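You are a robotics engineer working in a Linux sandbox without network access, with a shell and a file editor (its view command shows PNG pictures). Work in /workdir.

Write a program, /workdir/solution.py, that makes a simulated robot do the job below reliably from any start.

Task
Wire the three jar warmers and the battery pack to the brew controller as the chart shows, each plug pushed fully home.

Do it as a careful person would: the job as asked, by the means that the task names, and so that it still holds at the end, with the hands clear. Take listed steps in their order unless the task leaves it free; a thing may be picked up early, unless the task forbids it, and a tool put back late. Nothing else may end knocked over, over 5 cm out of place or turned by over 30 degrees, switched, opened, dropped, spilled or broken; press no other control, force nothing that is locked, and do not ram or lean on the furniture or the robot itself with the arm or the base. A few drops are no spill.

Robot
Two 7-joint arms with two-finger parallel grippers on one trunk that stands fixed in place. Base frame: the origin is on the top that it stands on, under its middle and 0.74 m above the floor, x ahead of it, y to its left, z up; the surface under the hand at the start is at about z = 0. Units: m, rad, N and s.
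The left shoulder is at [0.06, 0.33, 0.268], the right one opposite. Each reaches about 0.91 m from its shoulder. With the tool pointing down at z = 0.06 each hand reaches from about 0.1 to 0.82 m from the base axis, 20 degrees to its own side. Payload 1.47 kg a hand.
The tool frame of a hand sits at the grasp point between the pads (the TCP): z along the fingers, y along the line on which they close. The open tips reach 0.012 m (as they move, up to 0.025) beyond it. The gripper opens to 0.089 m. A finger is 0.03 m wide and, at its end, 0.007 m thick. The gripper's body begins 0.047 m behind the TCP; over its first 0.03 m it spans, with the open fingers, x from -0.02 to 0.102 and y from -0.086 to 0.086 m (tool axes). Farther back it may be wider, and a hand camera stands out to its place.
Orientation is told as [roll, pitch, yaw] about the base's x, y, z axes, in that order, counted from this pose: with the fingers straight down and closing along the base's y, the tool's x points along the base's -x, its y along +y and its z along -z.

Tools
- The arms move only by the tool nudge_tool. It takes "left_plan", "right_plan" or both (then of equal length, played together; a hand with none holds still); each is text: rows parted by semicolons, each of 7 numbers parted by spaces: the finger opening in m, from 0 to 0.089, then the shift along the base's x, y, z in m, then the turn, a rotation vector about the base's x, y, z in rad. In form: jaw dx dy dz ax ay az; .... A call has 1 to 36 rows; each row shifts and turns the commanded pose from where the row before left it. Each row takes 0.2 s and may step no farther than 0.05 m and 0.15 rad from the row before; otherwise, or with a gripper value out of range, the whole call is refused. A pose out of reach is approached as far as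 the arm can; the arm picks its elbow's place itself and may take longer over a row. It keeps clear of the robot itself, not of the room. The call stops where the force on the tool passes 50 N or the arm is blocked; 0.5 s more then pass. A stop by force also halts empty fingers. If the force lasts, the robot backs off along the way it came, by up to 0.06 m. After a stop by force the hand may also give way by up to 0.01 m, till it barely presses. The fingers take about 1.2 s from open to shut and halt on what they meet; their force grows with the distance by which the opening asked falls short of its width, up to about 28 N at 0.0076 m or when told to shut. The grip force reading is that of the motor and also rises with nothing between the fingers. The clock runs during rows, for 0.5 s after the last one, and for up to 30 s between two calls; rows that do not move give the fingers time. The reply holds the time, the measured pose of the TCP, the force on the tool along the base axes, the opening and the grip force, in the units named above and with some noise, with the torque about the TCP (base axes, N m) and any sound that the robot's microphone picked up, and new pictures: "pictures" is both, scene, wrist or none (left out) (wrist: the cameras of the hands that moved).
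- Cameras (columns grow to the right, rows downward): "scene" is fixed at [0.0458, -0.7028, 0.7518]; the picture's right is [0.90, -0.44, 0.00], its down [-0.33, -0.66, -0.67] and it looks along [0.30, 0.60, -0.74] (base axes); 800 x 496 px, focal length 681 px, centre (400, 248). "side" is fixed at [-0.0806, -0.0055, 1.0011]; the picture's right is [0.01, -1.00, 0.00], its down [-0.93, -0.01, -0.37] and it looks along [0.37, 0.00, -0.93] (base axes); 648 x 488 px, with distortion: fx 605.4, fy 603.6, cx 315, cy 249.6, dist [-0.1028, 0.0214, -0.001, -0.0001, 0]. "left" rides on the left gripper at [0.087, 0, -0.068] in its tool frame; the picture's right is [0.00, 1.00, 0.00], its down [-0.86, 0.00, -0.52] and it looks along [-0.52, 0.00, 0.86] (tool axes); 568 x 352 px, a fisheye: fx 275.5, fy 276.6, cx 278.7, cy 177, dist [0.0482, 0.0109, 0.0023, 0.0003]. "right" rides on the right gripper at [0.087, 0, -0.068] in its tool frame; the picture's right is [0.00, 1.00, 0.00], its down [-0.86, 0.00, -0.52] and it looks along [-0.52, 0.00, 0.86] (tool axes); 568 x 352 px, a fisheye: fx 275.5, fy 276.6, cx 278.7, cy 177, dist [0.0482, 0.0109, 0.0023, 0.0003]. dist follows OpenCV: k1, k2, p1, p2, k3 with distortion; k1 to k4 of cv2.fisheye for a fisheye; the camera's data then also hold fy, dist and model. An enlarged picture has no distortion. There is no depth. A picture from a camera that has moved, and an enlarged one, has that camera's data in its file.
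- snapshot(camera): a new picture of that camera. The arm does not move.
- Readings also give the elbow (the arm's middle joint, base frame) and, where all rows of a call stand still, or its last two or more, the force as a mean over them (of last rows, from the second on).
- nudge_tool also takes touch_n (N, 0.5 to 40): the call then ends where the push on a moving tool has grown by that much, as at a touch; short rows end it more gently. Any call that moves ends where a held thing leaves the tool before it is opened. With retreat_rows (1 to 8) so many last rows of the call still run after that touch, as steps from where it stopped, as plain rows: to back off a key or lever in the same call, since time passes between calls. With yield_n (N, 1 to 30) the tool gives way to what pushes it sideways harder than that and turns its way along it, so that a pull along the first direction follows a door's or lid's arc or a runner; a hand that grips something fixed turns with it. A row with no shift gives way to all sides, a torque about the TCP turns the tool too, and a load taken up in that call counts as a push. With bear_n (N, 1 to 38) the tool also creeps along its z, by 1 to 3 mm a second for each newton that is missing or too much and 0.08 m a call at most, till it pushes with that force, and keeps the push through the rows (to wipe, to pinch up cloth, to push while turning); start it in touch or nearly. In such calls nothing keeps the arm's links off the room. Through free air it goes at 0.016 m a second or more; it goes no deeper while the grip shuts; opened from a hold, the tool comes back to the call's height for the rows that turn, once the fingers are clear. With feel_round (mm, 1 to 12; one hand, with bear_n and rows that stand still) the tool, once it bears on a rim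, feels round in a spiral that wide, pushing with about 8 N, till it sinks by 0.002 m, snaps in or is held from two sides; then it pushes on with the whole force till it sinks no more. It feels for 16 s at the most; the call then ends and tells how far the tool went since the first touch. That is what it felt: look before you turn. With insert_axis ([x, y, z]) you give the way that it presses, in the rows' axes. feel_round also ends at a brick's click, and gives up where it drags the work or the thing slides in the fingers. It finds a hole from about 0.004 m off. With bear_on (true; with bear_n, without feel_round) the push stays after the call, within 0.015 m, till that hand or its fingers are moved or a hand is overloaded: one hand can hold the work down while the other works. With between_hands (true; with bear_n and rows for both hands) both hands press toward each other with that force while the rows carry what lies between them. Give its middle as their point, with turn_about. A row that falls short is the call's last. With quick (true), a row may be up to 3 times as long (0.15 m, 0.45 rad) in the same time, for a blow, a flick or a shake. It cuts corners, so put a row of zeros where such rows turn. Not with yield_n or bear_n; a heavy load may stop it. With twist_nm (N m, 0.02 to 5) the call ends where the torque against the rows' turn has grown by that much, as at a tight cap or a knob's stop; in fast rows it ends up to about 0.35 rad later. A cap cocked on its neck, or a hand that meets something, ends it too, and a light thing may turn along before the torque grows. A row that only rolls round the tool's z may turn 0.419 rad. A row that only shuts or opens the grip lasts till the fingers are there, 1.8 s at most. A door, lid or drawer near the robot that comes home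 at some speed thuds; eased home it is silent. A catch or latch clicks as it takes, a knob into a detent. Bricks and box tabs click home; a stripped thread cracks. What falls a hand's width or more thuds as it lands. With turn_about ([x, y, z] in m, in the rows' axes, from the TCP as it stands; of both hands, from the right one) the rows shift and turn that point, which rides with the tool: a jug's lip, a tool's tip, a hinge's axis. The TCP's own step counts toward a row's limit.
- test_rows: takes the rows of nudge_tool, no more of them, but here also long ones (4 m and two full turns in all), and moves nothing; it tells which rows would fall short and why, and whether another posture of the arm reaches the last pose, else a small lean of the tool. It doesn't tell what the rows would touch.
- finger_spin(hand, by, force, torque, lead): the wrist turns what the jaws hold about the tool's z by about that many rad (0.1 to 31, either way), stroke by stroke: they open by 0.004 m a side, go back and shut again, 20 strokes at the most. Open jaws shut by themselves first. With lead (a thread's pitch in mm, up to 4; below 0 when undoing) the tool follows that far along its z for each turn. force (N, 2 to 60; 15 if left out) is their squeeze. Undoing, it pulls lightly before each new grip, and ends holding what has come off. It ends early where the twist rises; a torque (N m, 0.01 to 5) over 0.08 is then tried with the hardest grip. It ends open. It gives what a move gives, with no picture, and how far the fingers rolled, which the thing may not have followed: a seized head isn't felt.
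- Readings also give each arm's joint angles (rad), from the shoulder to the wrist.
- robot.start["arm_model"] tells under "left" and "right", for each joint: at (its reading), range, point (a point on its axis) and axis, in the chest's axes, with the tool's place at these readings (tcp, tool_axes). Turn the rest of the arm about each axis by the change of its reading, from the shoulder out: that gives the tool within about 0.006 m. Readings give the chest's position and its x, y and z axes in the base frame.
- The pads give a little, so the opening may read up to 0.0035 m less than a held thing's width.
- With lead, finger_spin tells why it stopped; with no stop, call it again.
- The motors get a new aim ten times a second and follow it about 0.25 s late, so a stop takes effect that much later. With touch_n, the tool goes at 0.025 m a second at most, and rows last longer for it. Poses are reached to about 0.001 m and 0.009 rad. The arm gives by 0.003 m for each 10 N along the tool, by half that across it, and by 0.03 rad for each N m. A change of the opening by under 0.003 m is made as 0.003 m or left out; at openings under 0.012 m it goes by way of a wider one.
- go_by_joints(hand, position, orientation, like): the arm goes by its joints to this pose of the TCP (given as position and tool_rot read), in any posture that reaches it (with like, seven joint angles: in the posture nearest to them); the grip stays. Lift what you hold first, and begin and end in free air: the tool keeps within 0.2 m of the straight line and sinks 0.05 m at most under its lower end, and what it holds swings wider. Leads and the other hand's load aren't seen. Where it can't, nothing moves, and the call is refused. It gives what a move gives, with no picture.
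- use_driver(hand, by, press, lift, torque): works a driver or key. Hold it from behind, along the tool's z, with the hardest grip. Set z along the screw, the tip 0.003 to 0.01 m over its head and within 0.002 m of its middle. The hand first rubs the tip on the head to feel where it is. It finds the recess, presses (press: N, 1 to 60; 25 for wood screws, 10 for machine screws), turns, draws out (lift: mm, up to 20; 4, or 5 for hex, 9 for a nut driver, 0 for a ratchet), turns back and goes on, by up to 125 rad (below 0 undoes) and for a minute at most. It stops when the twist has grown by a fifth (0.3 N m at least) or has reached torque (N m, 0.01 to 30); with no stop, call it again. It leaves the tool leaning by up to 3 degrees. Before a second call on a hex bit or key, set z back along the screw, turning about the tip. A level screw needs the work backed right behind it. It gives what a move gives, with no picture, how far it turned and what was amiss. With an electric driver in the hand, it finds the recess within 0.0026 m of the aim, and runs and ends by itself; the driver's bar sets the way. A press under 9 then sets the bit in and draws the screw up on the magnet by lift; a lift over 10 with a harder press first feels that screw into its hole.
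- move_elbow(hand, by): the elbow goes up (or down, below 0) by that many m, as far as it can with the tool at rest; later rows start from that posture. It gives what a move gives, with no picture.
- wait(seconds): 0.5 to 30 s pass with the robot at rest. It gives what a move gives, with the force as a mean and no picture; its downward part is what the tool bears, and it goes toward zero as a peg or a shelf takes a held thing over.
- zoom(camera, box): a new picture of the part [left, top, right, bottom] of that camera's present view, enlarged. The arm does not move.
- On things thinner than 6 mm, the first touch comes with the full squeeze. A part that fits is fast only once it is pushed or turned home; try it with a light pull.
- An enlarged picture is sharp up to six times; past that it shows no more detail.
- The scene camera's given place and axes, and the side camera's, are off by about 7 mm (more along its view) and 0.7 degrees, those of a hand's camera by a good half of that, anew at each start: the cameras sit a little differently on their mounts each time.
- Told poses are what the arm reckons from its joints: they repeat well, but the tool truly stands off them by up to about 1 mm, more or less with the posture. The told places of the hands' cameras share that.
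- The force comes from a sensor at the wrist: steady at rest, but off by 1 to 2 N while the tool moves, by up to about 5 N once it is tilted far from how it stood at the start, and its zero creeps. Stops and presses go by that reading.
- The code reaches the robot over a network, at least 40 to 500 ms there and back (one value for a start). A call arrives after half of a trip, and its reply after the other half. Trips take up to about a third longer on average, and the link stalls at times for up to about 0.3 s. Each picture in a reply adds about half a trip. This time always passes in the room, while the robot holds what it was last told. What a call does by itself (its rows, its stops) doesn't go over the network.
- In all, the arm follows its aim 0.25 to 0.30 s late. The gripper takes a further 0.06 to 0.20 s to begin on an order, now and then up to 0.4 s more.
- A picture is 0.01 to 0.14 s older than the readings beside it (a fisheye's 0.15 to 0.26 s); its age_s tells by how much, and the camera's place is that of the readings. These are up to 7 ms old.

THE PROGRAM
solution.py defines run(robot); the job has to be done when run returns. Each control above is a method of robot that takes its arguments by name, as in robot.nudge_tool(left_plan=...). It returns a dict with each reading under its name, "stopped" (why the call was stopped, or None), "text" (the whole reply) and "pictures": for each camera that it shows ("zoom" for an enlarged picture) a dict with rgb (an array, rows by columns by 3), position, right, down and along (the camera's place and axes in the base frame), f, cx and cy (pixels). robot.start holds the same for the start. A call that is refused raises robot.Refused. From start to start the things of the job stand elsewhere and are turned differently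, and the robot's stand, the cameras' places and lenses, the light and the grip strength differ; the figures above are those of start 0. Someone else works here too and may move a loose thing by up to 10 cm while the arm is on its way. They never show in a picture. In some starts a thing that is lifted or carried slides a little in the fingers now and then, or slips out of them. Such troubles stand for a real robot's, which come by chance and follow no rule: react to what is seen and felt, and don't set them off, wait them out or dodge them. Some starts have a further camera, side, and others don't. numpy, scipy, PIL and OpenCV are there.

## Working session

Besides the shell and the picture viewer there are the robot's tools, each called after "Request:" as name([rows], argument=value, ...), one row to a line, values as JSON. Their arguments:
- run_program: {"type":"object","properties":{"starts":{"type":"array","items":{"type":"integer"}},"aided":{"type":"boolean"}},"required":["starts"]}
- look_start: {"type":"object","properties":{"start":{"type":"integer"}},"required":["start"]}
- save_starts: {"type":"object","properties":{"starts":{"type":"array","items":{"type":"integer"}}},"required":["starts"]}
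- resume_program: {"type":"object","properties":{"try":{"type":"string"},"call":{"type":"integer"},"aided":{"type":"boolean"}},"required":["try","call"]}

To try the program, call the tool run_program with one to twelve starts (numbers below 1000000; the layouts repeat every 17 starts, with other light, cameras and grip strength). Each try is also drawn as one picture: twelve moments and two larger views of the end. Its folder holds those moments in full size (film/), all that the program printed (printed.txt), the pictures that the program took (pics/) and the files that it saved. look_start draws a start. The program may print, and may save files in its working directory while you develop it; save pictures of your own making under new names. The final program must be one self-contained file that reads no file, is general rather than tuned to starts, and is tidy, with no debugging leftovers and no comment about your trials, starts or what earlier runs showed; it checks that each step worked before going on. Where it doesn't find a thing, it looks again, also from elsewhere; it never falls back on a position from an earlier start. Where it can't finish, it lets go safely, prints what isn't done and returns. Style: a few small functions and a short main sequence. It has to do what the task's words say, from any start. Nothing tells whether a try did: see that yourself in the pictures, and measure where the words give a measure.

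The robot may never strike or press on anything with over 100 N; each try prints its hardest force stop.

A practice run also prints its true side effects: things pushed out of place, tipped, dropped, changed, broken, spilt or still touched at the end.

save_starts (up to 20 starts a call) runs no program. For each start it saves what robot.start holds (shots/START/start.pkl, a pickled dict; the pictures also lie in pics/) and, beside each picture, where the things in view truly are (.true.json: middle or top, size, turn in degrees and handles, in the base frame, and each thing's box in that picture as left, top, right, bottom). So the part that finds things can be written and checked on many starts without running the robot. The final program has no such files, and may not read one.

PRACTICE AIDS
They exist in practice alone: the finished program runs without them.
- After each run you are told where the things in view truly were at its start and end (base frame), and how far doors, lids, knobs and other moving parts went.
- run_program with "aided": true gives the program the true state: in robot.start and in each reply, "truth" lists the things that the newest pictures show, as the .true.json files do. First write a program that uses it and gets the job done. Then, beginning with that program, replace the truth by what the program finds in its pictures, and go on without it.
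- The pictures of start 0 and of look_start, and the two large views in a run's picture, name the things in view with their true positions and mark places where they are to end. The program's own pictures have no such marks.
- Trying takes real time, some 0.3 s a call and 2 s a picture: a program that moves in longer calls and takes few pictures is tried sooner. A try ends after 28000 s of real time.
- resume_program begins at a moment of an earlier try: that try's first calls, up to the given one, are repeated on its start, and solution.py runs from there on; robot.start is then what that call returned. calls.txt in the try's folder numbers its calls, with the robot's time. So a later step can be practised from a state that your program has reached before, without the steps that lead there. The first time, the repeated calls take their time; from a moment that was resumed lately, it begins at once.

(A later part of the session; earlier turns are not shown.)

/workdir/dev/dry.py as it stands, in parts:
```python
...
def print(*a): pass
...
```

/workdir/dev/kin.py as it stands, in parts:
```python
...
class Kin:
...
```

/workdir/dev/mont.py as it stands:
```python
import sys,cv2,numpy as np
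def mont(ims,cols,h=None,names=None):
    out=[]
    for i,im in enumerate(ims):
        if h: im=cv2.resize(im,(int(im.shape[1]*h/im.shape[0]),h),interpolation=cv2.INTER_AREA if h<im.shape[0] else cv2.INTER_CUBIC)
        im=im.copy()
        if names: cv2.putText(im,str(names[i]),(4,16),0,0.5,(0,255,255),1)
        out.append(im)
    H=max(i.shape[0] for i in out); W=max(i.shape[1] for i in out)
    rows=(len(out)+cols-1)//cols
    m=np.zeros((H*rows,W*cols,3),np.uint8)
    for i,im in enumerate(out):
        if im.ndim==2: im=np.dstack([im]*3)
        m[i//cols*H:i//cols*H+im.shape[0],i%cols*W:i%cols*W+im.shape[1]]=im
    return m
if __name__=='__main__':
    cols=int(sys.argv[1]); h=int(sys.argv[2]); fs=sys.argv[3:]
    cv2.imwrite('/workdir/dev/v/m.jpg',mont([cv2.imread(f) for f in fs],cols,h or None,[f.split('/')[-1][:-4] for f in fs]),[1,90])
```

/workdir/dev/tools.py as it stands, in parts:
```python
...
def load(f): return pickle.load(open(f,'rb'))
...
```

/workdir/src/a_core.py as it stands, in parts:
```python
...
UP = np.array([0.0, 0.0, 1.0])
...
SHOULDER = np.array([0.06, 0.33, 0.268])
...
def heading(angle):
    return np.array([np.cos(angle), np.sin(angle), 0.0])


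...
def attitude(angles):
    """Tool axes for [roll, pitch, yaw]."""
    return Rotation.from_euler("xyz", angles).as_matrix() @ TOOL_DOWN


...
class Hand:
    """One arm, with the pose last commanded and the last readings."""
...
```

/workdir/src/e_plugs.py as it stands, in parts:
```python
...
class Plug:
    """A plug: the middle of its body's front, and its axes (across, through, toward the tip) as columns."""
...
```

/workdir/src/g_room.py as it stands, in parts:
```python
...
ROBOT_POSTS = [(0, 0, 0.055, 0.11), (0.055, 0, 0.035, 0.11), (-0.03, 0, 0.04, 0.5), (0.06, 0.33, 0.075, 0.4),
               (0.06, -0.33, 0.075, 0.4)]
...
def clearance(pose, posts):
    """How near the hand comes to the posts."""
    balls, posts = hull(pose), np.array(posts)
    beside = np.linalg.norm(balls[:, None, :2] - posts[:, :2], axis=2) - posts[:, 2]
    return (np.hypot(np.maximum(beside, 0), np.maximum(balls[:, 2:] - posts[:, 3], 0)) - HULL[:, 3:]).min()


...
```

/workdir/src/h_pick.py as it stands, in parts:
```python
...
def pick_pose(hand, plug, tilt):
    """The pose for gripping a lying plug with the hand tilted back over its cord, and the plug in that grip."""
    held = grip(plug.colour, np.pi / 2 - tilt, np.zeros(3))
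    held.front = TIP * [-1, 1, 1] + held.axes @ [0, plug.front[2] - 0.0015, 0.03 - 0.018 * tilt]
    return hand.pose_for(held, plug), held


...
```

```bash
cd /workdir && cat dev/e11.py dev/e6.py dev/state.py dev/dbg.py dev/dry.py dev/fake.py dev/mk.sh dev/sum.py dev/lg.py dev/picof.py
```

```text
def run(robot):
    import os
    s=os.path.basename(os.getcwd())
    print(os.getcwd())
    hands=[Hand(robot,'left'),Hand(robot,'right')]
    move([(h,np.append(h.position[:2],0.37),None,None) for h in hands])
    for h in hands[::-1]: h.rest()
    views=survey(hands,-0.07)
    ds=find_devices(views)
    for h in hands: h.rest()
    keep('survey',dict(mounts=[h.mount for h in hands],gains=[h.gain for h in hands],devices=[(d.origin,d.facing,d.sockets) for d in ds]))
    room=Room(hands,ds); ranking=planner(hands,dev_wires(ds),room.posts); done=frozenset()
    while ranking(done):
        _,wire,steps=ranking(done)[0]
        print('WIRE',wire.name,[(s.hand.name,round(np.degrees(s.yaw)),s.quarters) for s in steps],'call',robot.n)
        try: connect(room,wire,steps)
        except Trouble as t:
            print('TROUBLE',t); robot.snapshot(camera='scene'); return
        robot.snapshot(camera='scene')
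        done|={wire}
        for h in hands: h.rest()
def run(robot):
    hands=[Hand(robot,'left'),Hand(robot,'right')]
    move([(h,np.append(h.position[:2],0.37),None,None) for h in hands])
    for h in hands[::-1]: h.rest()
    views=survey(hands,-0.07)
    controller,battery,*warmers=find_devices(views)
    wires=study_chart(hands,views,controller,warmers)
    hands[0].rest()
    print([(c,round(w.origin[1],3),n) for c,w,n in wires])
    _pk.dump(dict(mounts=[h.mount for h in hands],gains=[h.gain for h in hands],
        devices=[(d.origin,d.facing,d.sockets) for d in (controller,battery,*warmers)]),open('survey.pkl','wb'))
    for x in (0.2,0.42):
        move([(h,*camera_over(np.array([x,0.30*h.side,0.5]),[x,0.36*h.side,0],h.side*np.pi/2),None) for h in hands])
        for h in hands: h.look()
    for h in hands: h.rest()


# ======== dev state helpers
def restore(robot, folder):
    S=_pk.load(open(f'/workdir/runs/{folder}/survey.pkl','rb'))
    if 'left' not in robot.start.get('pictures',{}) or 'right' not in robot.start['pictures']:
        robot.start=dict(robot.wait(seconds=0.5)); robot.start['pictures']={n:robot.snapshot(camera=n)['pictures'][n] for n in ('left','right')}
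    hands=[Hand(robot,'left'),Hand(robot,'right')]
    for h,m,g in zip(hands,S['mounts'],S['gains']): h.mount,h.gain=m,g
    ds=[Device(f,*d) for f,d in zip((CONTROLLER,BATTERY,WARMER,WARMER,WARMER),S['devices'])]
    return hands,ds,S
def keep(name,obj): _pk.dump(obj,open(name+'.pkl','wb'))
def truth(robot,colour):
    return [(t['centre'],t.get('yaw'),t.get('tilt')) for t in getattr(robot,'truth',[]) if t['name']==colour+' plug' and t['centre'][2]>0.012]
_N=[0]
def _near(robot,colour,point):
    T=truth(robot,colour)
    if not T: return None
    c=min(T,key=lambda t:np.linalg.norm(np.array(t[0])-point))
    return np.round((np.array(c[0])-point)*1000,1).tolist(),c[1:]
def note_catch(catcher,colour,backs,views,plug,fit,position,angles):
    _N[0]+=1
    print('CATCH',_N[0],catcher.name,colour,'fit %.2f'%fit,'front',plug.front,'way',plug.axes[:,2],'angles',angles,'truth',_near(catcher.robot,colour,plug.along(-0.014)))
    keep(f'hang_{_N[0]}',dict(colour=colour,calls=catcher.robot.n,side=catcher.side,front=plug.front,axes=plug.axes))
def note_grip(hand,label,socket=None):
    plug=hand.held.carried(hand.measured,hand.axes)
    hand.look(plug.along(-0.005),0.22)
    print('GRIP',label,hand.name,hand.held.colour,'call',hand.robot.n,'width',hand.width,'truth',_near(hand.robot,plug.colour,plug.along(-0.014)),'' if socket is None else ('front-socket',np.round((plug.front-socket)*1000,1).tolist()))
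def dev_wires(ds):
    controller,battery,*warmers=ds
    warmers=sorted(warmers,key=lambda w:-w.origin[1])
    wires=[Wire(f'{"LMR"[k]}-{c}{n}',c,(w.sockets[c,0],controller.sockets[c,n]),controller.facing) for k,(w,n) in enumerate(zip(warmers,(2,1,3))) for c in('red','blue')]
    return wires+[Wire('power','white',(controller.sockets['white',0],battery.sockets['white',0]),controller.facing)]


# ======== development wrapper (not part of the final program)
import pickle as _pk, time as _time
_out=open('log.txt','w',buffering=1)
def print(*a,**k): _out.write(' '.join(str(x) for x in a)+'\n')
class _Log:
    def __init__(s, robot):
        s._r=robot; s.start=robot.start; s.Refused=robot.Refused; s.n=0; s.t=0; s.last=robot.start
    def __getattr__(s, name):
        fn=getattr(s._r,name)
        def call(**kw):
            s.n+=1; t0=_time.time()
            rep=fn(**kw)
            if 't' in rep: s.t=rep['t']; s.last=rep
            if name in('zoom','snapshot'): print(f'  [{s.n}] {name} {kw.get("camera")}'); 
            elif 'left_position' in rep:
                o={k:v for k,v in kw.items() if not k.endswith('_plan')}
                txt=''
                for h in('left','right'):
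                    if h+'_plan' in kw or kw.get('hand')==h:
                        txt+=f" {h[0].upper()} p{rep[h+'_position']} r{rep[h+'_tool_rot']} f{rep[h+'_contact_force']} w{rep[h+'_gripper_width']}/{rep[h+'_finger_force']} q{[round(v,2) for v in rep[h+'_joint angles']]}"
                extra=[l for l in rep['text'].split('\n') if not l.startswith(('stops so','t:','left_','right_','chest','left joints','right joints'))]
                print(f'  [{s.n}] t={s.t} {name}{txt} {o or ""} {extra or ""}')
            else: print(f'  [{s.n}] {name}: {rep["text"][:400]}')
            if 'truth' in rep: s.truth=rep['truth']
            return rep
        return call
_run=run
def run(robot):
    np.set_printoptions(precision=4,suppress=True,linewidth=200)
    try: return _run(_Log(robot))
    except Exception:
        import traceback; print(traceback.format_exc()); raise
from two import *
import two as T2
from fake import layout,LAY
import builtins
VERB=len(sys.argv)>1 and 'v' in sys.argv[1]
def dub(a,da,b,db):
    # cord length needed between two plug rears with exit directions
    best=9
    for k in (0.02,0.035,0.05):
        t=np.linspace(0,1,30)[:,None]; P=[a,a+da*k*1.5,b+db*k*1.5,b]
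        c=(1-t)**3*P[0]+3*t*(1-t)**2*P[1]+3*t*t*(1-t)*P[2]+t**3*P[3]
        if k==0.035: best=np.linalg.norm(np.diff(c,axis=0),axis=1).sum()
    return best
class Bot:
    def __init__(s):
        s.q={};s.p={};s.R={};s.w={1:.089,-1:.089};s.hands=[];s.posts=None;s.anchor=None;s.t=0;s.worst={}
        for d in(1,-1): s.place(d,np.array([.33,.3*d,.36]),attitude(UP*d*np.pi/2),np.array([0.1,-0.7,0,2.3,0,1.55,-1.45]))
        pc=pic('/workdir/shots/0/pics/000_left'); s.start=s.rep()|dict(pictures=dict(left=pc,right=pc))
    def place(s,d,p,R,q):
        s.p[d],s.R[d]=p,R; s.q[d],ok=KIN[d].ik(p,R,q); return ok
    def rep(s):
        r=dict(stopped=None,text='snap')
        for d,n in((1,'left'),(-1,'right')):
            r|={n+'_position':s.p[d],n+'_tool_rot':Rotation.from_matrix(s.R[d]@TOOL_DOWN).as_euler('xyz'),n+'_gripper_width':s.w[d],n+'_contact_force':[0,0,0]}
        return r
    def go_by_joints(s,hand,position,orientation,like):
        s.place(1 if hand=='left' else -1,np.array(position),attitude(orientation),np.array(like,float)); return s.rep()
    def wait(s,seconds): s.t+=seconds; return s.rep()
    def snapshot(s,camera): pass
    def test_rows(s,**k): return dict(text='')
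    def nudge_tool(s,**k):
        import inspect
        fr=[f for f in inspect.stack() if f.function not in('nudge_tool','move','go','grip')][0]; name=f'{fr.function}:{fr.lineno}'
        rows={d:np.array([[float(x) for x in r.split()] for r in k[n+'_plan'].split(';')]) for d,n in((1,'left'),(-1,'right')) if n+'_plan' in k}
        N=len(next(iter(rows.values()))); s.t+=N*.2+.8; gap=(9,);bad=set();cord=0;room=9;sing=9
        for i in range(N):
            for d,r in rows.items():
                s.w[d]=max(r[i,0],0.013)
                if np.linalg.norm(r[i,1:4])>.05 or np.linalg.norm(r[i,4:])>.15: bad.add('row')
                if not s.place(d,s.p[d]+r[i,1:4],turn(r[i,4:])@s.R[d],s.q[d]): bad.add(d)
                pp,_,P,A=KIN[d].fk(s.q[d]); sing=min(sing,np.linalg.svd(np.r_[np.cross(A,pp-P).T,0.3*A.T],compute_uv=False)[-1])
                if d in bad: bad|={'j%d'%(j+1) for j in range(7) if min(abs(s.q[d][j]-KIN[d].lim[j]))<0.01}
            if i%2 and i<N-1: continue
            a,b=spheres(1,s.q[1],s.w[1]),spheres(-1,s.q[-1],s.w[-1])
            D=np.linalg.norm(a[:,None,:3]-b[None,:,:3],axis=2)-a[:,None,3]-b[None,:,3]; x,y=np.unravel_index(D.argmin(),D.shape)
            gap=min(gap,(round(float(D.min()),3),NM[int(a[x,4])],NM[int(b[y,4])]))
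            ends=[h.held.carried(s.p[h.side],s.R[h.side]) for h in s.hands if h.held]+([s.anchor] if s.anchor else [])
            if len(ends)==2: cord=max(cord,dub(ends[0].along(-.037),-ends[0].axes[:,2],ends[1].along(-.037),-ends[1].axes[:,2]))
            for d in rows: room=min(room,clearance((s.p[d],Rotation.from_matrix(s.R[d]@TOOL_DOWN).as_euler('xyz')),s.posts))
        flag=gap[0]<0.03 or bad or cord>0.295 or room<0.006 or sing<0.04
        if (flag or VERB) and not getattr(s,'mute',0): builtins.print('    ',name,'gap',gap,'cord %.3f room %.3f sv %.3f'%(cord,room,sing),bad or '')
        return s.rep()
def print(*a): pass
def note_grip(*a): pass
def note_catch(*a): pass
import off
G=off.__dict__
Hand.look=lambda *a,**k:None
def _grip(h,held): h.go(jaw=0); h.held=held
Hand.grip=_grip
G.update(print=print,note_grip=note_grip,note_catch=note_catch,changed=lambda *a:None)
def hp(views,shapes,colour,near):
    holder=[h for h in bot.hands if h.held][0]; yaw=holder.angles[2]+np.pi/2*holder.held.quarters()
    return Plug(colour,HANG+[0.01,0,0.005],turn(UP*yaw)@TOOL_DOWN@turn(UP*np.pi/2)),1
G['hanging_plug']=hp
def fpick(room,colour):
    h=room.hands[1 if colour=='white' else PK]; plug=Plug(colour,np.array([.36,.22*h.side+room.middle,.007]),np.column_stack([[h.side,0,0],UP,[0,-h.side,0]]))
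    (p,a),held=pick_pose(h,plug,0.45); h.go(p*[1,1,0]+UP*0.5,a,0); h.held=held; return h
G['pick']=fpick
_ph=G['press_home']
def ph(hand,step):
    hand.go(*upright(hand.held,step.socket,step.yaw)); pl=hand.held.carried(hand.position,attitude(hand.angles)); hand.held=None
    bot.anchor=None if bot.anchor else pl; bot.posts=bot.posts
    hand.go(hand.position - heading(step.yaw) * 0.015 + UP * 0.05, seconds=1.2)
G['press_home']=ph
for X0,Y0 in [LAY[int(c)] for c in sys.argv[1] if c.isdigit()]:
    bot=Bot(); hands=[Hand(bot,'left'),Hand(bot,'right')]; bot.hands=hands
    ds,wires=layout(X0,Y0); room=Room(hands,ds); bot.posts=room.posts; rank=planner(hands,wires,room.posts); done=frozenset()
    builtins.print('LAYOUT',X0,Y0); PK=0
    while rank(done):
        c,w,how=rank(done)[0]; builtins.print('  ',w.name,[(s.hand.name[0],round(np.degrees(s.yaw)),int(s.socket is w.sockets[1])) for s in how],'pick',PK,round(bot.t))
        for h in hands: h.rest()
        if 'q' in sys.argv[1]:
            a,b=how
            for st in how: st.hand.held=plugging_grip(w.colour,st.quarters)
            _nt=VERB; bot.mute=True; b.hand.go(*holding(b.hand,HANG-UP*0.03)); a.hand.go(HANG+[-.01,0,.05],[0,-LEAN,a.yaw*(abs(a.yaw)>1)]); bot.mute=False
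            plug_first(a,b.hand); withdraw(room,a.hand); plug_second(b); withdraw(room,b.hand)
        else: connect(room,w,how)
        pass; done|={w}; PK=1-PK
from off import *
class FH:
    def __init__(s,side): s.side=side; s.name='left' if side==1 else 'right'
def layout(X0,Y0):
    o=np.array([X0,Y0,0.]); ds=[]
    for f,d in ((CONTROLLER,(0,0)),(BATTERY,(0,-.258)),(WARMER,(.1145,.097)),(WARMER,(.1145,-.021)),(WARMER,(.1145,-.139))):
        D=Device(f,o+[*d,f.height],0.); D.sockets={k:D.spot(*a) for k,a in f.sockets.items()}; ds.append(D)
    wires=[Wire(f'{"LMR"[k]}-{c}{n}',c,(ds[2+k].sockets[c,0],ds[0].sockets[c,n]),0.) for k,n in enumerate((2,1,3)) for c in('red','blue')]
    wires.append(Wire('power','white',(ds[0].sockets['white',0],ds[1].sockets['white',0]),0.))
    return ds,wires
LAY=[(.184,-.029),(.234,-.029),(.284,-.029),(.234,.021),(.184,-.129),(.284,-.079)]
if __name__=='__main__':
    for X0,Y0 in LAY:
        ds,wires=layout(X0,Y0); t=time.time()
        P=fixed_posts(ds[2:]); rank=planner([FH(1),FH(-1)],wires,P); done=frozenset()
        print(X0,Y0,len(P),round(rank(done)[0][0],2),round(time.time()-t,1))
        while rank(done):
            c,w,how=rank(done)[0]; st=P+[post(s,.009,s[2]+.05) for x in done for s in x.sockets]
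            print('  ',w.name,[(s.hand.name[0],round(np.degrees(s.yaw)),round(1000*clearance(upright(plugging_grip(w.colour),s.socket,s.yaw),st+[post(how[0].socket,.009,.08)][:e]))) for e,s in enumerate(how)],end=''); done|={w}
        print()
#!/bin/bash
# usage: dev/mk.sh main.py [nodebug]
cd /workdir
cat src/[a-y]*.py $1 > solution.py; [ -z "$2" ] && cat dev/state.py >> solution.py
[ -z "$2" ] && cat dev/dbg.py >> solution.py
python -m py_compile solution.py && wc -l solution.py
import sys,glob,re
for d in sorted(glob.glob(f'/workdir/runs/{sys.argv[1]}*')):
    print('==',d.split('/')[-1])
    skip=sys.argv[2].split(',') if len(sys.argv)>2 else []
    for l in open(d+'/log.txt'):
        if l.startswith(('  [','/work')) or any(l.startswith(s) for s in skip):
            m=re.search(r"heard: (?!snap)[^']*|stopped in row[^']*(force|block|left the)[^']*",l)
            if m: print('   !',l[:8],m[0][:150])
            continue
        l=re.sub(r'(?<![0-9])0\.','.',l).replace(', ',',').replace('front-socket','fs')
        print(re.sub(r' +',' ',l.rstrip())[:200])
import sys,re
run=sys.argv[1]; a=int(sys.argv[2]) if len(sys.argv)>2 else 0; b=int(sys.argv[3]) if len(sys.argv)>3 else 9999
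n=0
for l in open(f'/workdir/runs/{run}/log.txt'):
    m=re.match(r'  \[(\d+)\]',l)
    if m: n=int(m[1])
    if not a<=n<=b or re.search(r'\] (zoom|snapshot|test_rows: every)',l): continue
    l=re.sub(r"'stops so far[^']*',? ?",'',l); l=re.sub(r"\{'hand'.*?\}",'',l)
    l=re.sub(r' q\[.*?\]','',l); l=re.sub(r'(?<![0-9])0\.','.',l.replace('nudge_tool ','')).replace(', ',',').replace('the commanded pose is now the measured one','')
    print(l.rstrip()[:330])
import glob,re
def picof(run):
    """call number -> picture file"""
    calls=[int(m[1]) for l in open(f'/workdir/runs/{run}/log.txt') if (m:=re.match(r'  \[(\d+)\] (zoom|snapshot)',l))]
    files=[f for f in sorted(glob.glob(f'/workdir/runs/{run}/pics/*.png'),key=lambda f:int(f.split('/')[-1].split('_')[0])) if not f.split('/')[-1].startswith('000_')]
    return dict(zip(calls,files))
if __name__=='__main__':
    import sys,cv2
    from mont import mont
    P=picof(sys.argv[1]); cs=[int(c) for c in sys.argv[4:]]
    cv2.imwrite('/workdir/dev/v/m.jpg',mont([cv2.imread(P[c]) for c in cs],int(sys.argv[2]),int(sys.argv[3]),cs),[1,90])
```

View /workdir/start0/pics/000_scene.png

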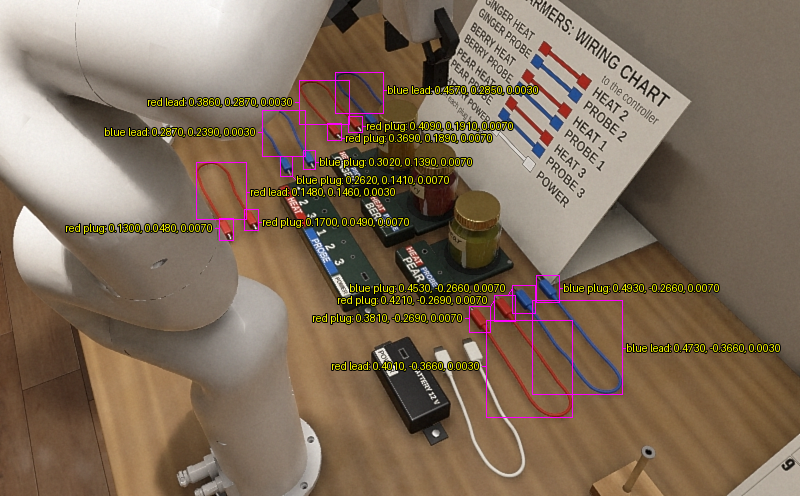

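```bash
cd /workdir && ls runs/018_start23 | head -30; cat dev/two.py dev/off.py dev/kin.py; python dev/sum.py 018_start23 "GRIP,CATCH" | head -90
```

```text
calls.txt
film
film.png
hang_1.pkl
hang_10.pkl
hang_11.pkl
hang_12.pkl
hang_13.pkl
hang_14.pkl
hang_2.pkl
hang_3.pkl
hang_4.pkl
hang_5.pkl
hang_6.pkl
hang_7.pkl
hang_8.pkl
hang_9.pkl
log.txt
pics
printed.txt
solution.py
survey.pkl
from kin import Kin
from off import *
KIN={1:Kin('left'),-1:Kin('right')}
def spheres(side,q,jaw):
    p,R,P,A=KIN[side].fk(q); S=[]
    def seg(a,b,r,n,name):
        for t in np.linspace(0,1,n): S.append((*(a+(b-a)*t),r,name))
    T=lambda *v:p+R@np.array(v)
    for s in(-1,1):
        seg(T(0,s*(jaw/2+0.003),0.014),T(0,s*(jaw/2+0.012),-0.02),0.013,4,0)
        seg(T(0,s*(jaw/2+0.012),-0.02),T(0,s*(0.04+0.38*jaw),-0.043),0.013,3,0)
        seg(T(0.004,s*0.027,-0.07),T(0,s*0.015,-0.14),0.03,4,1)
    seg(T(0,0,-0.11),T(0,0,-0.247),0.04,6,1)
    seg(T(0.089,0,-0.08),T(0.089,0,-0.08),0.02,1,2); seg(T(0.07,0,-0.098),T(0.04,0,-0.12),0.01,3,2); seg(T(-0.04,0,-0.093),T(-0.04,0,-0.106),0.019,2,2)
    seg(T(0,0,-0.247),P[4],0.052,3,3); seg(P[4]-A[5]*0.04,P[4]+A[5]*0.04,0.045,3,3)
    seg(P[4],P[3],0.05,10,4); seg(P[3],P[0],0.06,8,5)
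    return np.array(S)
NM=['finger','hand','camera','wrist','fore','upper']
class Two:
    def __init__(s):
        s.pose={}; s.q={}; s.jaw={1:0.013,-1:0.013}; s.posts=[]
        for d in(1,-1):
            s.pose[d]=(np.array([0.33,0.3*d,0.36]),UP*d*np.pi/2)
            s.q[d],ok=KIN[d].ik(s.pose[d][0],attitude(s.pose[d][1]),np.array([0.1,-0.7,0,2.3,0,1.55,-1.45])); assert ok
    def move(s,name,goals,n=14,quiet=False):
        worst=(9,);fail=[];far=0;sing=9;room=9
        for t in np.linspace(0,1,n+1)[1:]:
            at={d:s.pose[d][0] for d in(1,-1)}
            for d,(p,a) in goals.items():
                pp=s.pose[d][0]+t*(np.array(p)-s.pose[d][0]); aa=s.pose[d][1]+t*(np.array(a)-s.pose[d][1]); at[d]=pp
                s.q[d],ok=KIN[d].ik(pp,attitude(aa),s.q[d]); sing=min(sing,abs(s.q[d][5]))
                if not ok: fail.append((d,round(t,2)))
            a,b=spheres(1,s.q[1],s.jaw[1]),spheres(-1,s.q[-1],s.jaw[-1])
            D=np.linalg.norm(a[:,None,:3]-b[None,:,:3],axis=2)-a[:,None,3]-b[None,:,3]; i,j=np.unravel_index(D.argmin(),D.shape)
            worst=min(worst,(round(D.min(),3),round(t,2),NM[int(a[i,4])],NM[int(b[j,4])])); far=max(far,np.linalg.norm(at[1]-at[-1]))
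            ab=np.vstack([a,b]); room=min(room,(np.hypot(ab[:,0],ab[:,1])-ab[:,3]-0.04).min())
        for d,(p,a) in goals.items(): s.pose[d]=(np.array(p,float),np.array(a,float))
        if not quiet: print(f'{name:12s} gap {float(worst[0]):.3f} at {float(worst[1])} L{worst[2]} R{worst[3]} apart {far:.3f} q6 {sing:.2f} pole {room:.3f}',fail[:3] or '',[s.q[d].round(1).tolist() for d in goals])
        return worst[0],fail,far,sing
import sys,glob,json,os,time,pickle
sys.path.insert(0,'/workdir/dev')
from mont import mont
for f in sorted(glob.glob('/workdir/src/*.py')): exec(compile(open(f).read(),f,'exec'))
np.set_printoptions(precision=4,suppress=True,linewidth=200)
def pic(f):
    f=f.replace('.png','').replace('.json','')
    d=json.load(open(f+'.json')); d={k:(np.array(v) if isinstance(v,list) else v) for k,v in d.items()}
    d['rgb']=cv2.imread(f+'.png')[:,:,::-1].copy(); return d
def zooms(run): return [pic(f) for f in sorted(glob.glob(f'/workdir/runs/{run}*/pics/*_zoom.png'))]
def show(ims,cols,h=None,names=None,rgb=True):
    ims=[(np.clip(i,0,255).astype(np.uint8) if i.dtype!=bool else i.astype(np.uint8)*255) for i in ims]
    ims=[(np.dstack([i]*3) if i.ndim==2 else i[:,:,::-1]).copy() for i in ims]
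    cv2.imwrite('/workdir/dev/v/m.jpg',mont(ims,cols,h,names),[1,90])
def draw(view,plug,im=None,col=(255,255,0),k=1):
    im=np.clip(view.rgb,0,255).astype(np.uint8) if im is None else im
    at,rim=plug.outline(view)
    for p in at[rim]: cv2.circle(im,tuple(np.round((p+0.5)*k-0.5).astype(int).tolist()),1,col,-1)
    a,b=[tuple(np.round((view.pixels(plug.along(d))+0.5)*k-0.5).astype(int).tolist()) for d in (0,PIN[plug.colour])]
    cv2.line(im,a,b,(0,255,0),1); return im
def crop(view,plug,size=0.07,out=280):
    c=view.pixels(plug.along(-0.012)); h=size/2*view.focal[0]/np.linalg.norm(plug.front-view.origin); k=out/2/h
    im=cv2.warpAffine(np.clip(view.rgb,0,255).astype(np.uint8),np.array([[k,0,out/2-k*c[0]],[0,k,out/2-k*c[1]]]),(out,out),flags=cv2.INTER_CUBIC)
    at,rim=plug.outline(view)
    T=lambda p: tuple(np.round((p-c)*k+out/2).astype(int).tolist())
    for p in at[rim]: cv2.circle(im,T(p),1,(255,255,0),-1)
    cv2.line(im,T(view.pixels(plug.front)),T(view.pixels(plug.along(PIN[plug.colour]))),(0,255,0),1)
    return im

def run7(s):
    own=np.array([0,1,0,0,0,0,1,1,0,1,0,1]); M=pickle.load(open('/workdir/dev/mounts7.pkl','rb'))[s]
    z=zooms(f'007_start{s}')
    va=[View(p,M[o]) for p,o in zip(z,own)]
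    G=[balance([v for i,v in enumerate(va) if own[i]==h and i not in(4,5)]) for h in (0,1)]
    return [View(p,M[o],G[o]) for p,o in zip(z,own)],G
def run9(s,name='009'):
    S=pickle.load(open(f'/workdir/runs/{name}_start{s}/survey.pkl','rb')); z=zooms(f'{name}_start{s}')
    own=[0,1]*6+[0]*(len(z)-16)+[0,1,0,1]
    ds=[Device(f,*d) for f,d in zip((CONTROLLER,BATTERY,WARMER,WARMER,WARMER),S['devices'])]
    return [View(p,S['mounts'][o],S['gains'][o]) for p,o in zip(z,own)],ds,S
from tools import *
st=load('/workdir/shots/0/start.pkl')
class Kin:
    def __init__(s,side):
        m=st['arm_model'][side]; s.at=np.array(m['at']); s.lim=np.array(m['range']); s.pt=np.array(m['point'])+[0,0,0.268]
        s.ax=np.array(m['axis']); s.ax/=np.linalg.norm(s.ax,axis=1,keepdims=True)
        s.tcp=np.array(m['tcp'])+[0,0,0.268]; s.R0=Rot.from_matrix(np.array(m['tool_axes']).T).as_matrix()
    def fk(s,q):
        R=np.eye(3); t=np.zeros(3); P=[];A=[]
        Qs=Rot.from_rotvec(s.ax*(q-s.at)[:,None]).as_matrix()
        for i in range(7):
            P.append(R@s.pt[i]+t); A.append(R@s.ax[i])
            Q=Qs[i]; t=t+R@(s.pt[i]-Q@s.pt[i]); R=R@Q
        return R@s.tcp+t,R@s.R0,np.array(P),np.array(A)
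    def ik(s,p,R,q,n=60):
        q=q.copy()
        for _ in range(n):
            p1,R1,P,A=s.fk(q)
            e=np.r_[p-p1,0.3*Rot.from_matrix(R@R1.T).as_rotvec()]
            if np.linalg.norm(e)<2e-4: return q,True
            J=np.r_[np.cross(A,p1-P).T,0.3*A.T]
            dq=J.T@np.linalg.solve(J@J.T+1e-4*np.eye(6),e)
            q=np.clip(q+dq*min(1,0.4/np.abs(dq).max()),s.lim[:,0],s.lim[:,1])
        return q,False
def frame(d,u,a):
    d=np.array(d,float);u=np.array(u,float)
    x=d*np.sin(a)+u*np.cos(a); z=d*np.cos(a)-u*np.sin(a)
    return np.c_[x,np.cross(z,x),z]
def up(az,a=30): return frame([0,0,-1],[np.cos(np.radians(az)),np.sin(np.radians(az)),0],np.radians(a))
== 018_start23
WIRE M-red1 [('left',0,0),('right',0,0)] call 23
PICKER right
   !   [81] t stopped in row 10 (left hand): the force on the tool changed by as much as was asked; the commanded pose now lies on the row
touched [ .0003 -.0001 .0059] [ .6 .8 -.4]
pushed .002 [ .0004 -.0002 .0059] [-1.7 4.4 5. ] False
pushed .004 [ .0006 -.0003 .0054] [-3.4 5.2 9.5] False
pushed .006 [ .0006 -.0002 .0037] [-6.2 6.3 12.1] False
pushed .008 [ .0005 -.0002 .0013] [-5.8 6.4 12. ] True
   !   [96] t stopped in row 10 (right hand): the force on the tool changed by as much as was asked; the commanded pose now lies on the row
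touched [-.0004 .0001 .0064] [1.7 .7 .2]
pushed .002 [-.0003 .0001 .0064] [. .3 3.2] False
pushed .004 [-.0003 .0002 .0062] [-1.6 -1.8 7.8] False
pushed .006 [-.0001 .0003 .0051] [-2.1 -3.1 10.7] False
pushed .008 [-.0001 .0003 .0046] [-3.9 -4.2 13.8] False
pushed .01 [-.0002 .0005 .0015] [-3.6 -2.9 12.2] True
WIRE M-blue1 [('left',0,0),('right',0,0)] call 110
PICKER left
   !   [164]  stopped in row 7 (left hand): the force on the tool changed by as much as was asked; the commanded pose now lies on the row
touched [-.0009 -.0003 .0143] [-.3 .8 .1]
felt [-.0026 -.0001 .0057] [.3 .5 1.3]
pushed .002 [-.0026 -.0003 .0056] [-2.4 3.4 7.2] False
pushed .004 [-.0026 -.0003 .0056] [-4.2 4.4 11.9] False
pushed .006 [-.0022 -.0003 .0027] [-5.1 5.1 11.3] False
pushed .008 [-.0024 -.0003 .001 ] [-5.6 5.8 12.1] True
   !   [180]  stopped in row 12 (right hand): the force on the tool changed by as much as was asked; the commanded pose now lies on the row
touched [.0018 .0005 .0092] [ 2.3 .7 -2.5]
pushed .002 [.0018 .0008 .0092] [ 1.6 -2.3 3.4] False
pushed .004 [.0016 .001 .0073] [ 1.5 -2.9 5.6] False
pushed .006 [.0017 .0012 .0066] [-.8 -3.8 8.3] False
pushed .008 [.0015 .0009 .0058] [-1.4 -5.4 12.1] False
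pushed .01 [.0017 .001 .0052] [-3.7 -7. 16.7] False
pushed .012 [.0018 .0012 .0044] [-4.8 -8.4 21. ] False
pushed .014 [.0019 .0012 .0004] [-6. -7.5 15.7] True
WIRE R-red3 [('left',0,0),('right',0,0)] call 196
PICKER left
   !   [250]  stopped in row 10 (left hand): the force on the tool changed by as much as was asked; the commanded pose now lies on the row
touched [-.0013 .0001 .006 ] [.2 .8 .6]
pushed .002 [-.0012 .0001 .006 ] [-2.7 2.4 5.1] False
pushed .004 [-.0016 . .005 ] [-4.5 4.9 8. ] False
pushed .006 [-.0015 -.0003 .0046] [-5. 6.2 10.1] False
pushed .008 [-.0013 -.0002 .0024] [-5.5 4.7 9.4] False
pushed .01 [-.0013 -.0005 .001 ] [-7.4 7.5 12.9] True
   !   [266]  stopped in row 7 (right hand): the force on the tool changed by as much as was asked; the commanded pose now lies on the row
touched [.0006 .0003 .0082] [ 2.9 -.6 1.4]
felt [.0001 .0009 .0058] [-1. -1. 10.2]
pushed .002 [.0001 .0009 .0058] [-1.4 -2.3 12.9] False
pushed .004 [.0001 .001 .0057] [-3.4 -4. 18.6] False
pushed .006 [-.0001 .0009 .0031] [-3.1 -3.6 16.6] False
pushed .008 [-. .0012 .0014] [-5.8 -5.2 19.8] True
WIRE R-blue3 [('left',5,0),('right',0,0)] call 280
PICKER left
   !   [334]  stopped in row 8 (left hand): the force on the tool changed by as much as was asked; the commanded pose now lies on the row
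touched [-.0005 -.0002 .0138] [.4 .6 .1]
felt [-.0017 -.0005 .0057] [.2 .4 .2]
pushed .002 [-.0017 -.0008 .0057] [-1.6 3.6 5.4] False
pushed .004 [-.0018 -.0008 .0056] [-2.7 4.2 9. ] False
pushed .006 [-.0017 -.001 .0056] [-4.7 7.1 13.3] False
pushed .008 [-.0017 -.0012 .0052] [-5.4 9.3 17. ] False
pushed .01 [-.0017 -.0011 .0049] [-6. 8.6 18.3] False
pushed .012 [-.0017 -.0012 .0046] [-8.5 12.4 23.6] False
pushed .014 [-.0015 -.0013 .0007] [-8.3 11.3 20.5] True
   !   [353]  stopped in row 6 (right hand): the force on the tool changed by as much as was asked; the commanded pose now lies on the row
touched [.0002 .0006 .0153] [2.3 .1 .8]
felt [-.0024 .0009 .0012] [ 1.3 -.2 1.7]
pushed .002 [-.0024 .001 .0012] [-2.3 -2.5 9.8] True
pushed .004 [-.0025 .0011 .0011] [-6.3 -6.9 19.5] True
WIRE L-blue2 [('left',10,0),('right',0,0)] call 365
PICKER right
   !   [423]  stopped in row 7 (left hand): the force on the tool changed by as much as was asked; the commanded pose now lies on the row
touched [ .0007 -.0007 .013 ] [.3 1.3 .8]
felt [-.0004 -.0003 .0001] [.7 1. 1.2]
pushed .002 [-.0005 -.0004 .0001] [-1.7 2.9 7.9] True
pushed .004 [-.0005 -.0005 -. ] [-7.4 5.1 16.9] True
   !   [437]  stopped in row 8 (right hand): the force on the tool changed by as much as was asked; the commanded pose now lies on the row
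touched [-.0004 .0008 .0138] [2.2 .1 .4]
felt [-.0005 .0007 .0002] [ 2.3 -.3 .4]
pushed .002 [-.0005 .0007 .0002] [-.6 -2.1 6.8] True
pushed .004 [-.0005 .0009 .0002] [-3.4 -6.1 14.5] True
WIRE L-red2 [('right',-5,0),('left',0,0)] call 449
PICKER left
   !   [508]  stopped in row 10 (right hand): the force on the tool changed by as much as was asked; the commanded pose now lies on the row
touched [.0007 .0002 .0078] [4.3 1. .2]
felt [.0013 .0032 .0056] [ .1 -6.6 12. ]
pushed .002 [.0013 .0033 .0056] [-.6 -8. 14.2] False
pushed .004 [.0013 .0034 .0056] [-2.2 -9.4 18.1] False
pushed .006 [.0013 .0035 .0055] [ -3.1 -11.2 21.8] False
pushed .008 [.0011 .0039 .0052] [ -6. -14.6 26.4] False
pushed .01 [.0011 .0041 .0049] [ -6.9 -16.9 30.4] False
pushed .012 [.0011 .0042 .0048] [ -8.9 -18.5 34.3] False
```

```bash
cd /workdir && grep -h "feel_round" runs/01[5-8]*/log.txt | sed -E "s/.*insert_axis': \[0, 0, -1\]\}//" | sed -E "s/[0-9]+\.[0-9]+/N/g; s/[0-9]+/N/g" | sort | uniq -c | sort -rn | cut -c1-420 | head -14; grep -h "touch_n': 7" runs/018_start23/log.txt | head -1 | cut -c200-700; grep -h "left the tool" runs/*/log.txt | cut -c1-700
```

```text
      5  ['the right tool went since the first touch: [-N, N, -N]', 'heard: snap', 'stopped in row N (right hand): it sank and bears again, or is held from two sides; the commanded pose is now the measured one']
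      3  ['the left tool went since the first touch: [-N, N, -N]', 'heard: snap', 'stopped in row N (left hand): it sank and bears again, or is held from two sides; the commanded pose is now the measured one']
      2  ['the right tool went since the first touch: [N, N, -N]']
      2  ['the right tool went since the first touch: [-N, N, -N]']
      2  ['the right tool went since the first touch: [-N, N, -N]', 'stopped in row N (right hand): it sank and bears again, or is held from two sides; the commanded pose is now the measured one']
      2  ['the right tool went since the first touch: [-N, -N, -N]', 'heard: snap', 'stopped in row N (right hand): it sank and bears again, or is held from two sides; the commanded pose is now the measured one']
      2  ['the left tool went since the first touch: [N, N, -N]', 'stopped in row N (left hand): it sank and bears again, or is held from two sides; the commanded pose is now the measured one']
      2  ['the left tool went since the first touch: [N, -N, -N]']
      1  ['the right tool went since the first touch: [-N, N, -N]', 'heard: snap', 'stops so far: N, the hardest at N N', 'stopped in row N (right hand): it sank and bears again, or is held from two sides; the commanded pose is now the measured one']
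      1  ['the left tool went since the first touch: [N, N, -N]', 'heard: snap', 'stops so far: N, the hardest at N N', 'stopped in row N (left hand): it sank and bears again, or is held from two sides; the commanded pose is now the measured one']
      1  ['the left tool went since the first touch: [-N, N, N]']
      1  ['the left tool went since the first touch: [-N, N, -N]', 'stopped in row N (left hand): it sank and bears again, or is held from two sides; the commanded pose is now the measured one']
      1  ['the left tool went since the first touch: [-N, N, -N]', 'heard: snap', 'stops so far: N, the hardest at N N', 'stopped in row N (left hand): the force on the tool passed its limit at N N (the readings are from after the stop); the commanded pose is now the measured one']
      1  ['the left tool went since the first touch: [-N, -N, -N]', 'stopped in row N (left hand): it sank and bears again, or is held from two sides; the commanded pose is now the measured one']
nd): the force on the tool changed by as much as was asked; the commanded pose now lies on the row's line, as far along as the tool got"]
  [174] t=393.7 nudge_tool L p[0.3883, -0.123, 0.1214] r[-0.002, -0.578, 0.004] f[-0.1, 0.3, 1.2] w0.0179/0.0 q[0.62, 0.35, 0.49, 2.05, -1.06, 0.78, -1.28]  ['stopped in row 1 (right hand): the held thing left the tool; the commanded pose is now the measured one']
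TROUBLE a hand fell short of its goal (stopped in row 1 (right hand): the held thing left the tool; the commanded pose is now the measured one)
```

```bash
cd /workdir/dev && cat > t9.py <<'E'
import json,glob,numpy as np
for s in range(17):
    P={}
    for f in glob.glob(f'/workdir/shots/{s}/pics/*.true.json'):
        T=json.load(open(f)); T=T if isinstance(T,list) else T.get('things',T)
        for t in T:
            if 'plug' in t['name']: P[tuple(np.round(t['centre'][:2],3))]=t
    print(s,' '.join(f"{t['name'][0]}({k[0]:.2f},{k[1]:.2f},{t.get('yaw',0):.0f})".replace('0.','.') for k,t in sorted(P.items(),key=lambda kv:-kv[0][1])))
E
python t9.py
```

```text
0 r(.41,.19,-178) r(.37,.19,-178) b(.26,.14,177) b(.30,.14,177) r(.17,.05,-178) r(.13,.05,-178) b(.45,-.27,-180) b(.49,-.27,-180) r(.38,-.27,-180) r(.42,-.27,-180)
1 r(.42,.17,-180) r(.46,.17,180) b(.30,.16,-178) b(.26,.16,-177) r(.18,.14,162) r(.22,.11,156) r(.43,-.28,165) b(.55,-.29,-179) r(.47,-.29,166) b(.51,-.30,179)
2 r(.42,.18,179) r(.46,.17,179) b(.30,.10,-153) b(.26,.08,-153) r(.19,.06,-147) r(.16,.03,-147) r(.43,-.33,177) r(.47,-.34,177) b(.57,-.34,-178) b(.53,-.34,-178)
3 b(.28,.20,-173) b(.24,.20,-173) r(.32,.18,179) r(.36,.18,179) r(.14,.09,-158) r(.10,.07,-158) r(.33,-.27,-180) r(.37,-.27,-180) b(.46,-.29,-151) b(.42,-.31,-151)
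4 r(.32,.17,-180) r(.36,.17,180) b(.20,.15,173) b(.24,.14,173) r(.08,.04,171) r(.12,.03,170) r(.33,-.27,-180) r(.37,-.27,-180) b(.45,-.29,-169) b(.41,-.30,-169)
5 r(.14,.17,150) r(.37,.16,180) r(.41,.16,180) r(.17,.16,153) b(.31,.15,-173) b(.27,.15,-176) b(.46,-.28,172) b(.50,-.28,170) r(.38,-.28,-176) r(.42,-.28,-176)
6 b(.32,.25,-175) b(.28,.24,-175) r(.37,.22,-180) r(.41,.22,180) r(.18,.17,178) r(.22,.17,178) r(.38,-.22,-180) r(.42,-.22,-180) b(.48,-.24,169) b(.52,-.25,169)
7 r(.36,.16,-179) r(.32,.16,-179) b(.18,.15,178) b(.22,.14,178) r(.10,.06,146) r(.13,.03,146) r(.33,-.27,-180) r(.37,-.27,-180) b(.47,-.29,-178) b(.43,-.29,-178)
8 r(.42,.19,177) r(.46,.18,177) b(.34,.18,172) b(.38,.18,172) r(.23,.17,167) r(.27,.16,167) r(.47,-.27,-178) r(.43,-.27,-178) b(.57,-.29,-177) b(.53,-.29,-177)
9 r(.32,.17,177) r(.36,.16,176) b(.25,.16,-159) b(.21,.15,-159) r(.05,.08,161) r(.09,.07,161) b(.40,-.27,-180) b(.44,-.27,-180) r(.33,-.27,-180) r(.37,-.27,-180)
10 r(.37,.17,-180) r(.41,.17,180) b(.21,.16,163) b(.25,.15,163) r(.19,.08,-178) r(.15,.08,-178) r(.38,-.27,-180) r(.42,-.27,180) b(.46,-.29,178) b(.50,-.29,178)
11 r(.26,.16,-119) r(.29,.15,84) r(.42,.12,-180) r(.46,.12,180) b(.35,.12,180) b(.39,.12,-180) r(.43,-.30,179) r(.47,-.30,176) b(.52,-.34,172) b(.55,-.34,173)
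12 r(.42,.17,176) r(.46,.17,176) b(.36,.16,-178) b(.32,.16,-178) r(.28,.15,-152) r(.24,.13,-151) r(.43,-.28,179) r(.47,-.28,179) b(.56,-.29,-175) b(.52,-.30,-175)
13 r(.31,.17,-161) r(.42,.17,-180) r(.46,.17,180) b(.35,.17,-180) b(.39,.17,180) r(.27,.15,-160) r(.43,-.27,-180) r(.47,-.27,-180) b(.50,-.28,176) b(.54,-.28,176)
14 r(.13,.10,-145) b(.28,.10,-159) b(.24,.08,-159) r(.09,.08,-145) r(.32,.06,177) r(.36,.06,177) r(.33,-.37,-180) r(.37,-.37,-180) b(.48,-.38,-167) b(.44,-.39,-167)
15 b(.38,.20,-164) b(.34,.19,-164) r(.42,.17,-180) r(.46,.17,180) r(.19,.15,177) r(.23,.15,177) r(.43,-.27,180) r(.47,-.27,179) b(.54,-.33,-164) b(.50,-.34,-164)
16 b(.24,.22,174) b(.28,.22,174) r(.37,.17,-180) r(.41,.17,180) r(.15,.16,176) r(.20,.16,176) b(.45,-.27,-180) b(.49,-.27,-180) r(.38,-.27,-180) r(.42,-.27,-180)
```

```bash
cd /workdir && ls runs | tr '\n' ' '; tail -n 14 runs/018_start38/log.txt | cut -c1-520; python - <<'E'
import pickle
st=pickle.load(open('/workdir/shots/0/start.pkl','rb'))
m=st['arm_model']['left']
for k in m: print(k,m[k])
E
```

```text
002_start0 003_start0 004_start0 005_start0 006_start0 007_start18 007_start19 007_start20 007_start21 007_start22 007_start23 007_start24 007_start25 007_start26 007_start27 007_start28 007_start29 008_start23 009_start0 009_start23 009_start26 009_start30 009_start31 009_start32 009_start33 010_start0 011_start0 012_start0 013_start0 014_start0 015_start0 016_start0 016_start23 016_start31 016_start32 016_start34 016_start35 017_start0 017_start23 018_start0 018_start23 018_start36 018_start38   [22] t=41.1 go_by_joints L p[0.3298, 0.3006, 0.3606] r[-0.003, 0.005, 1.571] f[0.2, -0.1, 0.3] w0.0889/0.1 q[0.13, -0.69, -0.02, 2.26, -0.01, 1.58, -1.45] {'hand': 'left', 'position': [0.33, 0.3, 0.36], 'orientation': [0.0, 0.0,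 1.5707963267948966], 'like': [0.1, -0.7, 0, 2.3, 0, 1.55, -1.45]} 
  [23] t=43.0 go_by_joints R p[0.3299, -0.2998, 0.3599] r[-0.001, 0.004, -1.576] f[-0.3, -0.2, -0.2] w0.0889/0.1 q[0.13, -0.69, -0.01, 2.25, -0.01, 1.58, -1.45] {'hand': 'right', 'position': [0.33, -0.3, 0.36], 'orientation': [-0.0, -0.0, -1.5707963267948966], 'like': [0.1, -0.7, 0, 2.3, 0, 1.55, -1.45]} 
WIRE M-blue1 [('left', 0, 0), ('right', 10, 0)] call 23
  [24] t=46.4 nudge_tool L p[0.3102, 0.269, 0.3461] r[0.002, 0.541, 1.568] f[0.4, 0.2, -0.7] w0.0889/0.2 q[0.19, -0.81, -0.29, 2.43, 0.33, 1.52, -1.61] R p[0.3105, -0.3694, 0.3471] r[0.003, 0.541, -1.565] f[1.1, 2.1, 0.9] w0.0889/0.1 q[0.13, -0.72, -0.5, 2.3, 0.2, 1.63, -1.81]  
  [25] zoom left
  [26] zoom right
  [27] test_rows: every row is in reach
  [28] t=50.5 nudge_tool R p[0.3301, -0.3002, 0.3596] r[-0.002, 0.0, -1.567] f[-0.3, 0.2, -0.5] w0.0889/0.0 q[0.14, -0.69, -0.02, 2.26, -0.01, 1.58, -1.45]  
  [29] t=53.0 nudge_tool L p[0.2436, 0.1997, 0.156] r[0.002, 0.541, 1.408] f[0.3, 0.3, -0.7] w0.0889/0.0 q[0.28, -0.95, -0.18, 3.04, 0.45, 1.09, -1.78]  
  [30] zoom left
  [31] t=56.2 nudge_tool L p[0.2357, 0.1497, 0.0997] r[0.003, 0.445, 1.452] f[0.3, 0.2, -0.4] w0.0256/0.0 q[0.1, -0.81, 0.52, 3.08, 1.06, 0.94, -1.9]  
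  [32] t=57.8 nudge_tool L p[0.2359, 0.1493, 0.0816] r[0.003, 0.445, 1.452] f[0.4, 0.3, -0.5] w0.0256/0.1 q[0.21, -0.67, 0.45, 3.09, 1.07, 0.78, -1.93]  ["left hand out of reach, approached as far as the arm can: row 3 (row 3: the arm would meet the robot's body; short by 0.02 m and 0.0 rad)"]
TROUBLE a hand fell short of its goal (None)
  [33] snapshot scene
at [1.41668, -0.68801, -0.89239, 2.30436, -0.53302, 1.34652, -2.36056]
range [[-3.05433, 3.05433], [-2.02458, 2.05949], [-3.05433, 3.05433], [-0.05236, 3.15905], [-3.05433, 3.05433], [-1.65806, 3.10669], [-3.05433, 3.05433]]
point [[0.06, 0.33, 0.0], [0.06, 0.33, 0.0], [0.0314, 0.5138, 0.2264], [0.0757, 0.495, 0.2473], [0.3509, 0.2771, 0.2367], [0.3509, 0.2771, 0.2367], [0.405, 0.2235, 0.1398]]
axis [[0.0, 0.0, -1.0], [0.9881, 0.1535, 0.0], [0.0975, -0.6274, -0.7725], [0.5277, 0.6907, -0.4944], [-0.692, 0.6871, 0.2213], [0.7048, 0.7094, 0.0014], [-0.0018, -0.0001, 1.0]]
slides [False, False, False, False, False, False, False]
tcp [0.4053, 0.2236, -0.01]
tool_axes [[-1.0, 0.001, -0.0018], [0.001, 1.0, 0.0001], [0.0018, 0.0001, -1.0]]
```

```bash
cd /workdir/dev && cat > t10.py <<'E'
from off import *
from kin import Kin
import json,glob
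K=Kin('left')
class H: side=1
H.pose_for=Hand.pose_for
for s in range(17):
    P={}
    for f in glob.glob(f'/workdir/shots/{s}/pics/*.true.json'):
        T=json.load(open(f)); T=T if isinstance(T,list) else T.get('things',T)
        for t in T:
            if 'plug' in t['name'] and t['centre'][1]>0 and t['centre'][0]<0.27: P[tuple(np.round(t['centre'][:2],3))]=t
    for k,t in sorted(P.items()):
        way=heading(np.radians(t['yaw'])+np.pi/2); pl=Plug('red',np.array([*k,0.0065])+way*0.014,np.column_stack([np.cross(UP,way),UP,way]))
        o=[]
        for tilt in (.45,.26,.15,.05,-.1):
            (p,a),_=pick_pose(H(),pl,tilt); w=p-.25*attitude(a)[:,2]
            o.append('%d/%d'%(1000*np.linalg.norm(w-SHOULDER),1000*clearance((p,a),ROBOT_POSTS)))
        print(s,t['name'][0],'(%.2f %.2f) %4d'%(*k,t['yaw']),*o)
E
python t10.py
```

```text
0 r (0.13 0.05) -178 180/25 224/16 252/8 277/2 314/-4
0 r (0.17 0.05) -178 198/48 239/42 264/39 288/35 325/30
0 b (0.26 0.14)  177 221/91 238/108 253/122 268/137 293/150
1 r (0.18 0.14)  162 180/49 193/63 206/68 221/60 246/51
1 r (0.22 0.11)  156 233/103 241/94 251/85 261/78 281/70
1 b (0.26 0.16) -177 201/71 221/91 237/107 253/123 280/145
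2 r (0.16 0.03) -147 204/12 247/14 274/15 299/17 336/20
2 r (0.19 0.06) -147 192/52 238/53 265/54 291/55 329/57
2 b (0.26 0.08) -153 213/83 257/126 285/126 310/127 347/128
3 r (0.10 0.07) -158 152/20 195/14 222/7 247/0 284/-8
3 r (0.14 0.09) -158 141/11 187/39 215/34 240/30 278/24
3 b (0.24 0.20) -173 169/39 185/55 200/70 216/86 242/108
4 r (0.08 0.04)  171 185/-7 229/-7 256/-15 281/-23 318/-30
4 r (0.12 0.03)  170 204/13 244/1 270/-6 293/-13 329/-22
4 b (0.20 0.15)  173 166/35 185/55 201/71 218/88 246/84
4 b (0.24 0.14)  173 205/74 220/90 234/104 249/118 273/120
5 r (0.14 0.17)  150 146/16 148/18 156/26 167/37 189/39
5 r (0.17 0.16)  153 179/49 182/52 190/60 200/57 220/45
6 r (0.18 0.17)  178 128/-1 148/18 166/36 184/54 214/77
6 r (0.22 0.17)  178 167/36 182/52 197/67 213/82 239/104
7 r (0.10 0.06)  146 207/10 231/-1 248/-10 266/-19 295/-21
7 r (0.13 0.03)  146 244/15 264/1 280/-5 296/-8 322/-3
7 b (0.18 0.15)  178 141/10 167/37 187/57 207/77 239/73
7 b (0.22 0.14)  178 177/47 199/69 216/86 234/103 262/110
8 r (0.23 0.17)  167 204/74 211/81 220/90 231/100 251/112
9 r (0.05 0.08)  161 141/10 182/-1 208/-10 233/-19 269/-21
9 r (0.09 0.07)  161 166/10 202/-1 226/-10 249/-19 284/-21
9 b (0.21 0.15) -159 133/3 173/43 199/69 223/93 260/113
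9 b (0.25 0.16) -159 159/28 194/64 217/87 239/109 274/130
10 r (0.15 0.08) -178 161/31 202/46 228/43 253/40 289/32
10 r (0.19 0.08) -178 185/55 222/80 246/75 269/70 303/64
10 b (0.21 0.16)  163 190/60 196/66 204/74 215/85 236/88
10 b (0.25 0.15)  163 229/99 234/104 241/111 251/120 268/117
11 r (0.26 0.16) -119 153/23 197/67 224/94 249/119 287/138
12 r (0.24 0.13) -151 164/34 208/78 235/104 259/129 297/131
13 r (0.27 0.15) -160 182/52 215/85 238/108 260/129 293/151
14 r (0.09 0.08) -145 159/15 193/12 216/9 239/3 273/-4
14 r (0.13 0.10) -145 133/2 172/42 198/40 222/36 258/31
14 b (0.24 0.08) -159 200/69 243/110 269/109 294/109 331/109
15 r (0.19 0.15)  177 153/23 175/45 192/62 211/80 240/89
15 r (0.23 0.15)  177 191/61 209/79 224/94 239/109 266/126
16 r (0.15 0.16)  176 117/-12 143/13 163/33 183/53 215/57
16 r (0.20 0.16)  176 155/24 175/45 192/61 209/79 238/90
16 b (0.24 0.22)  174 197/67 195/65 200/70 208/78 224/84
```

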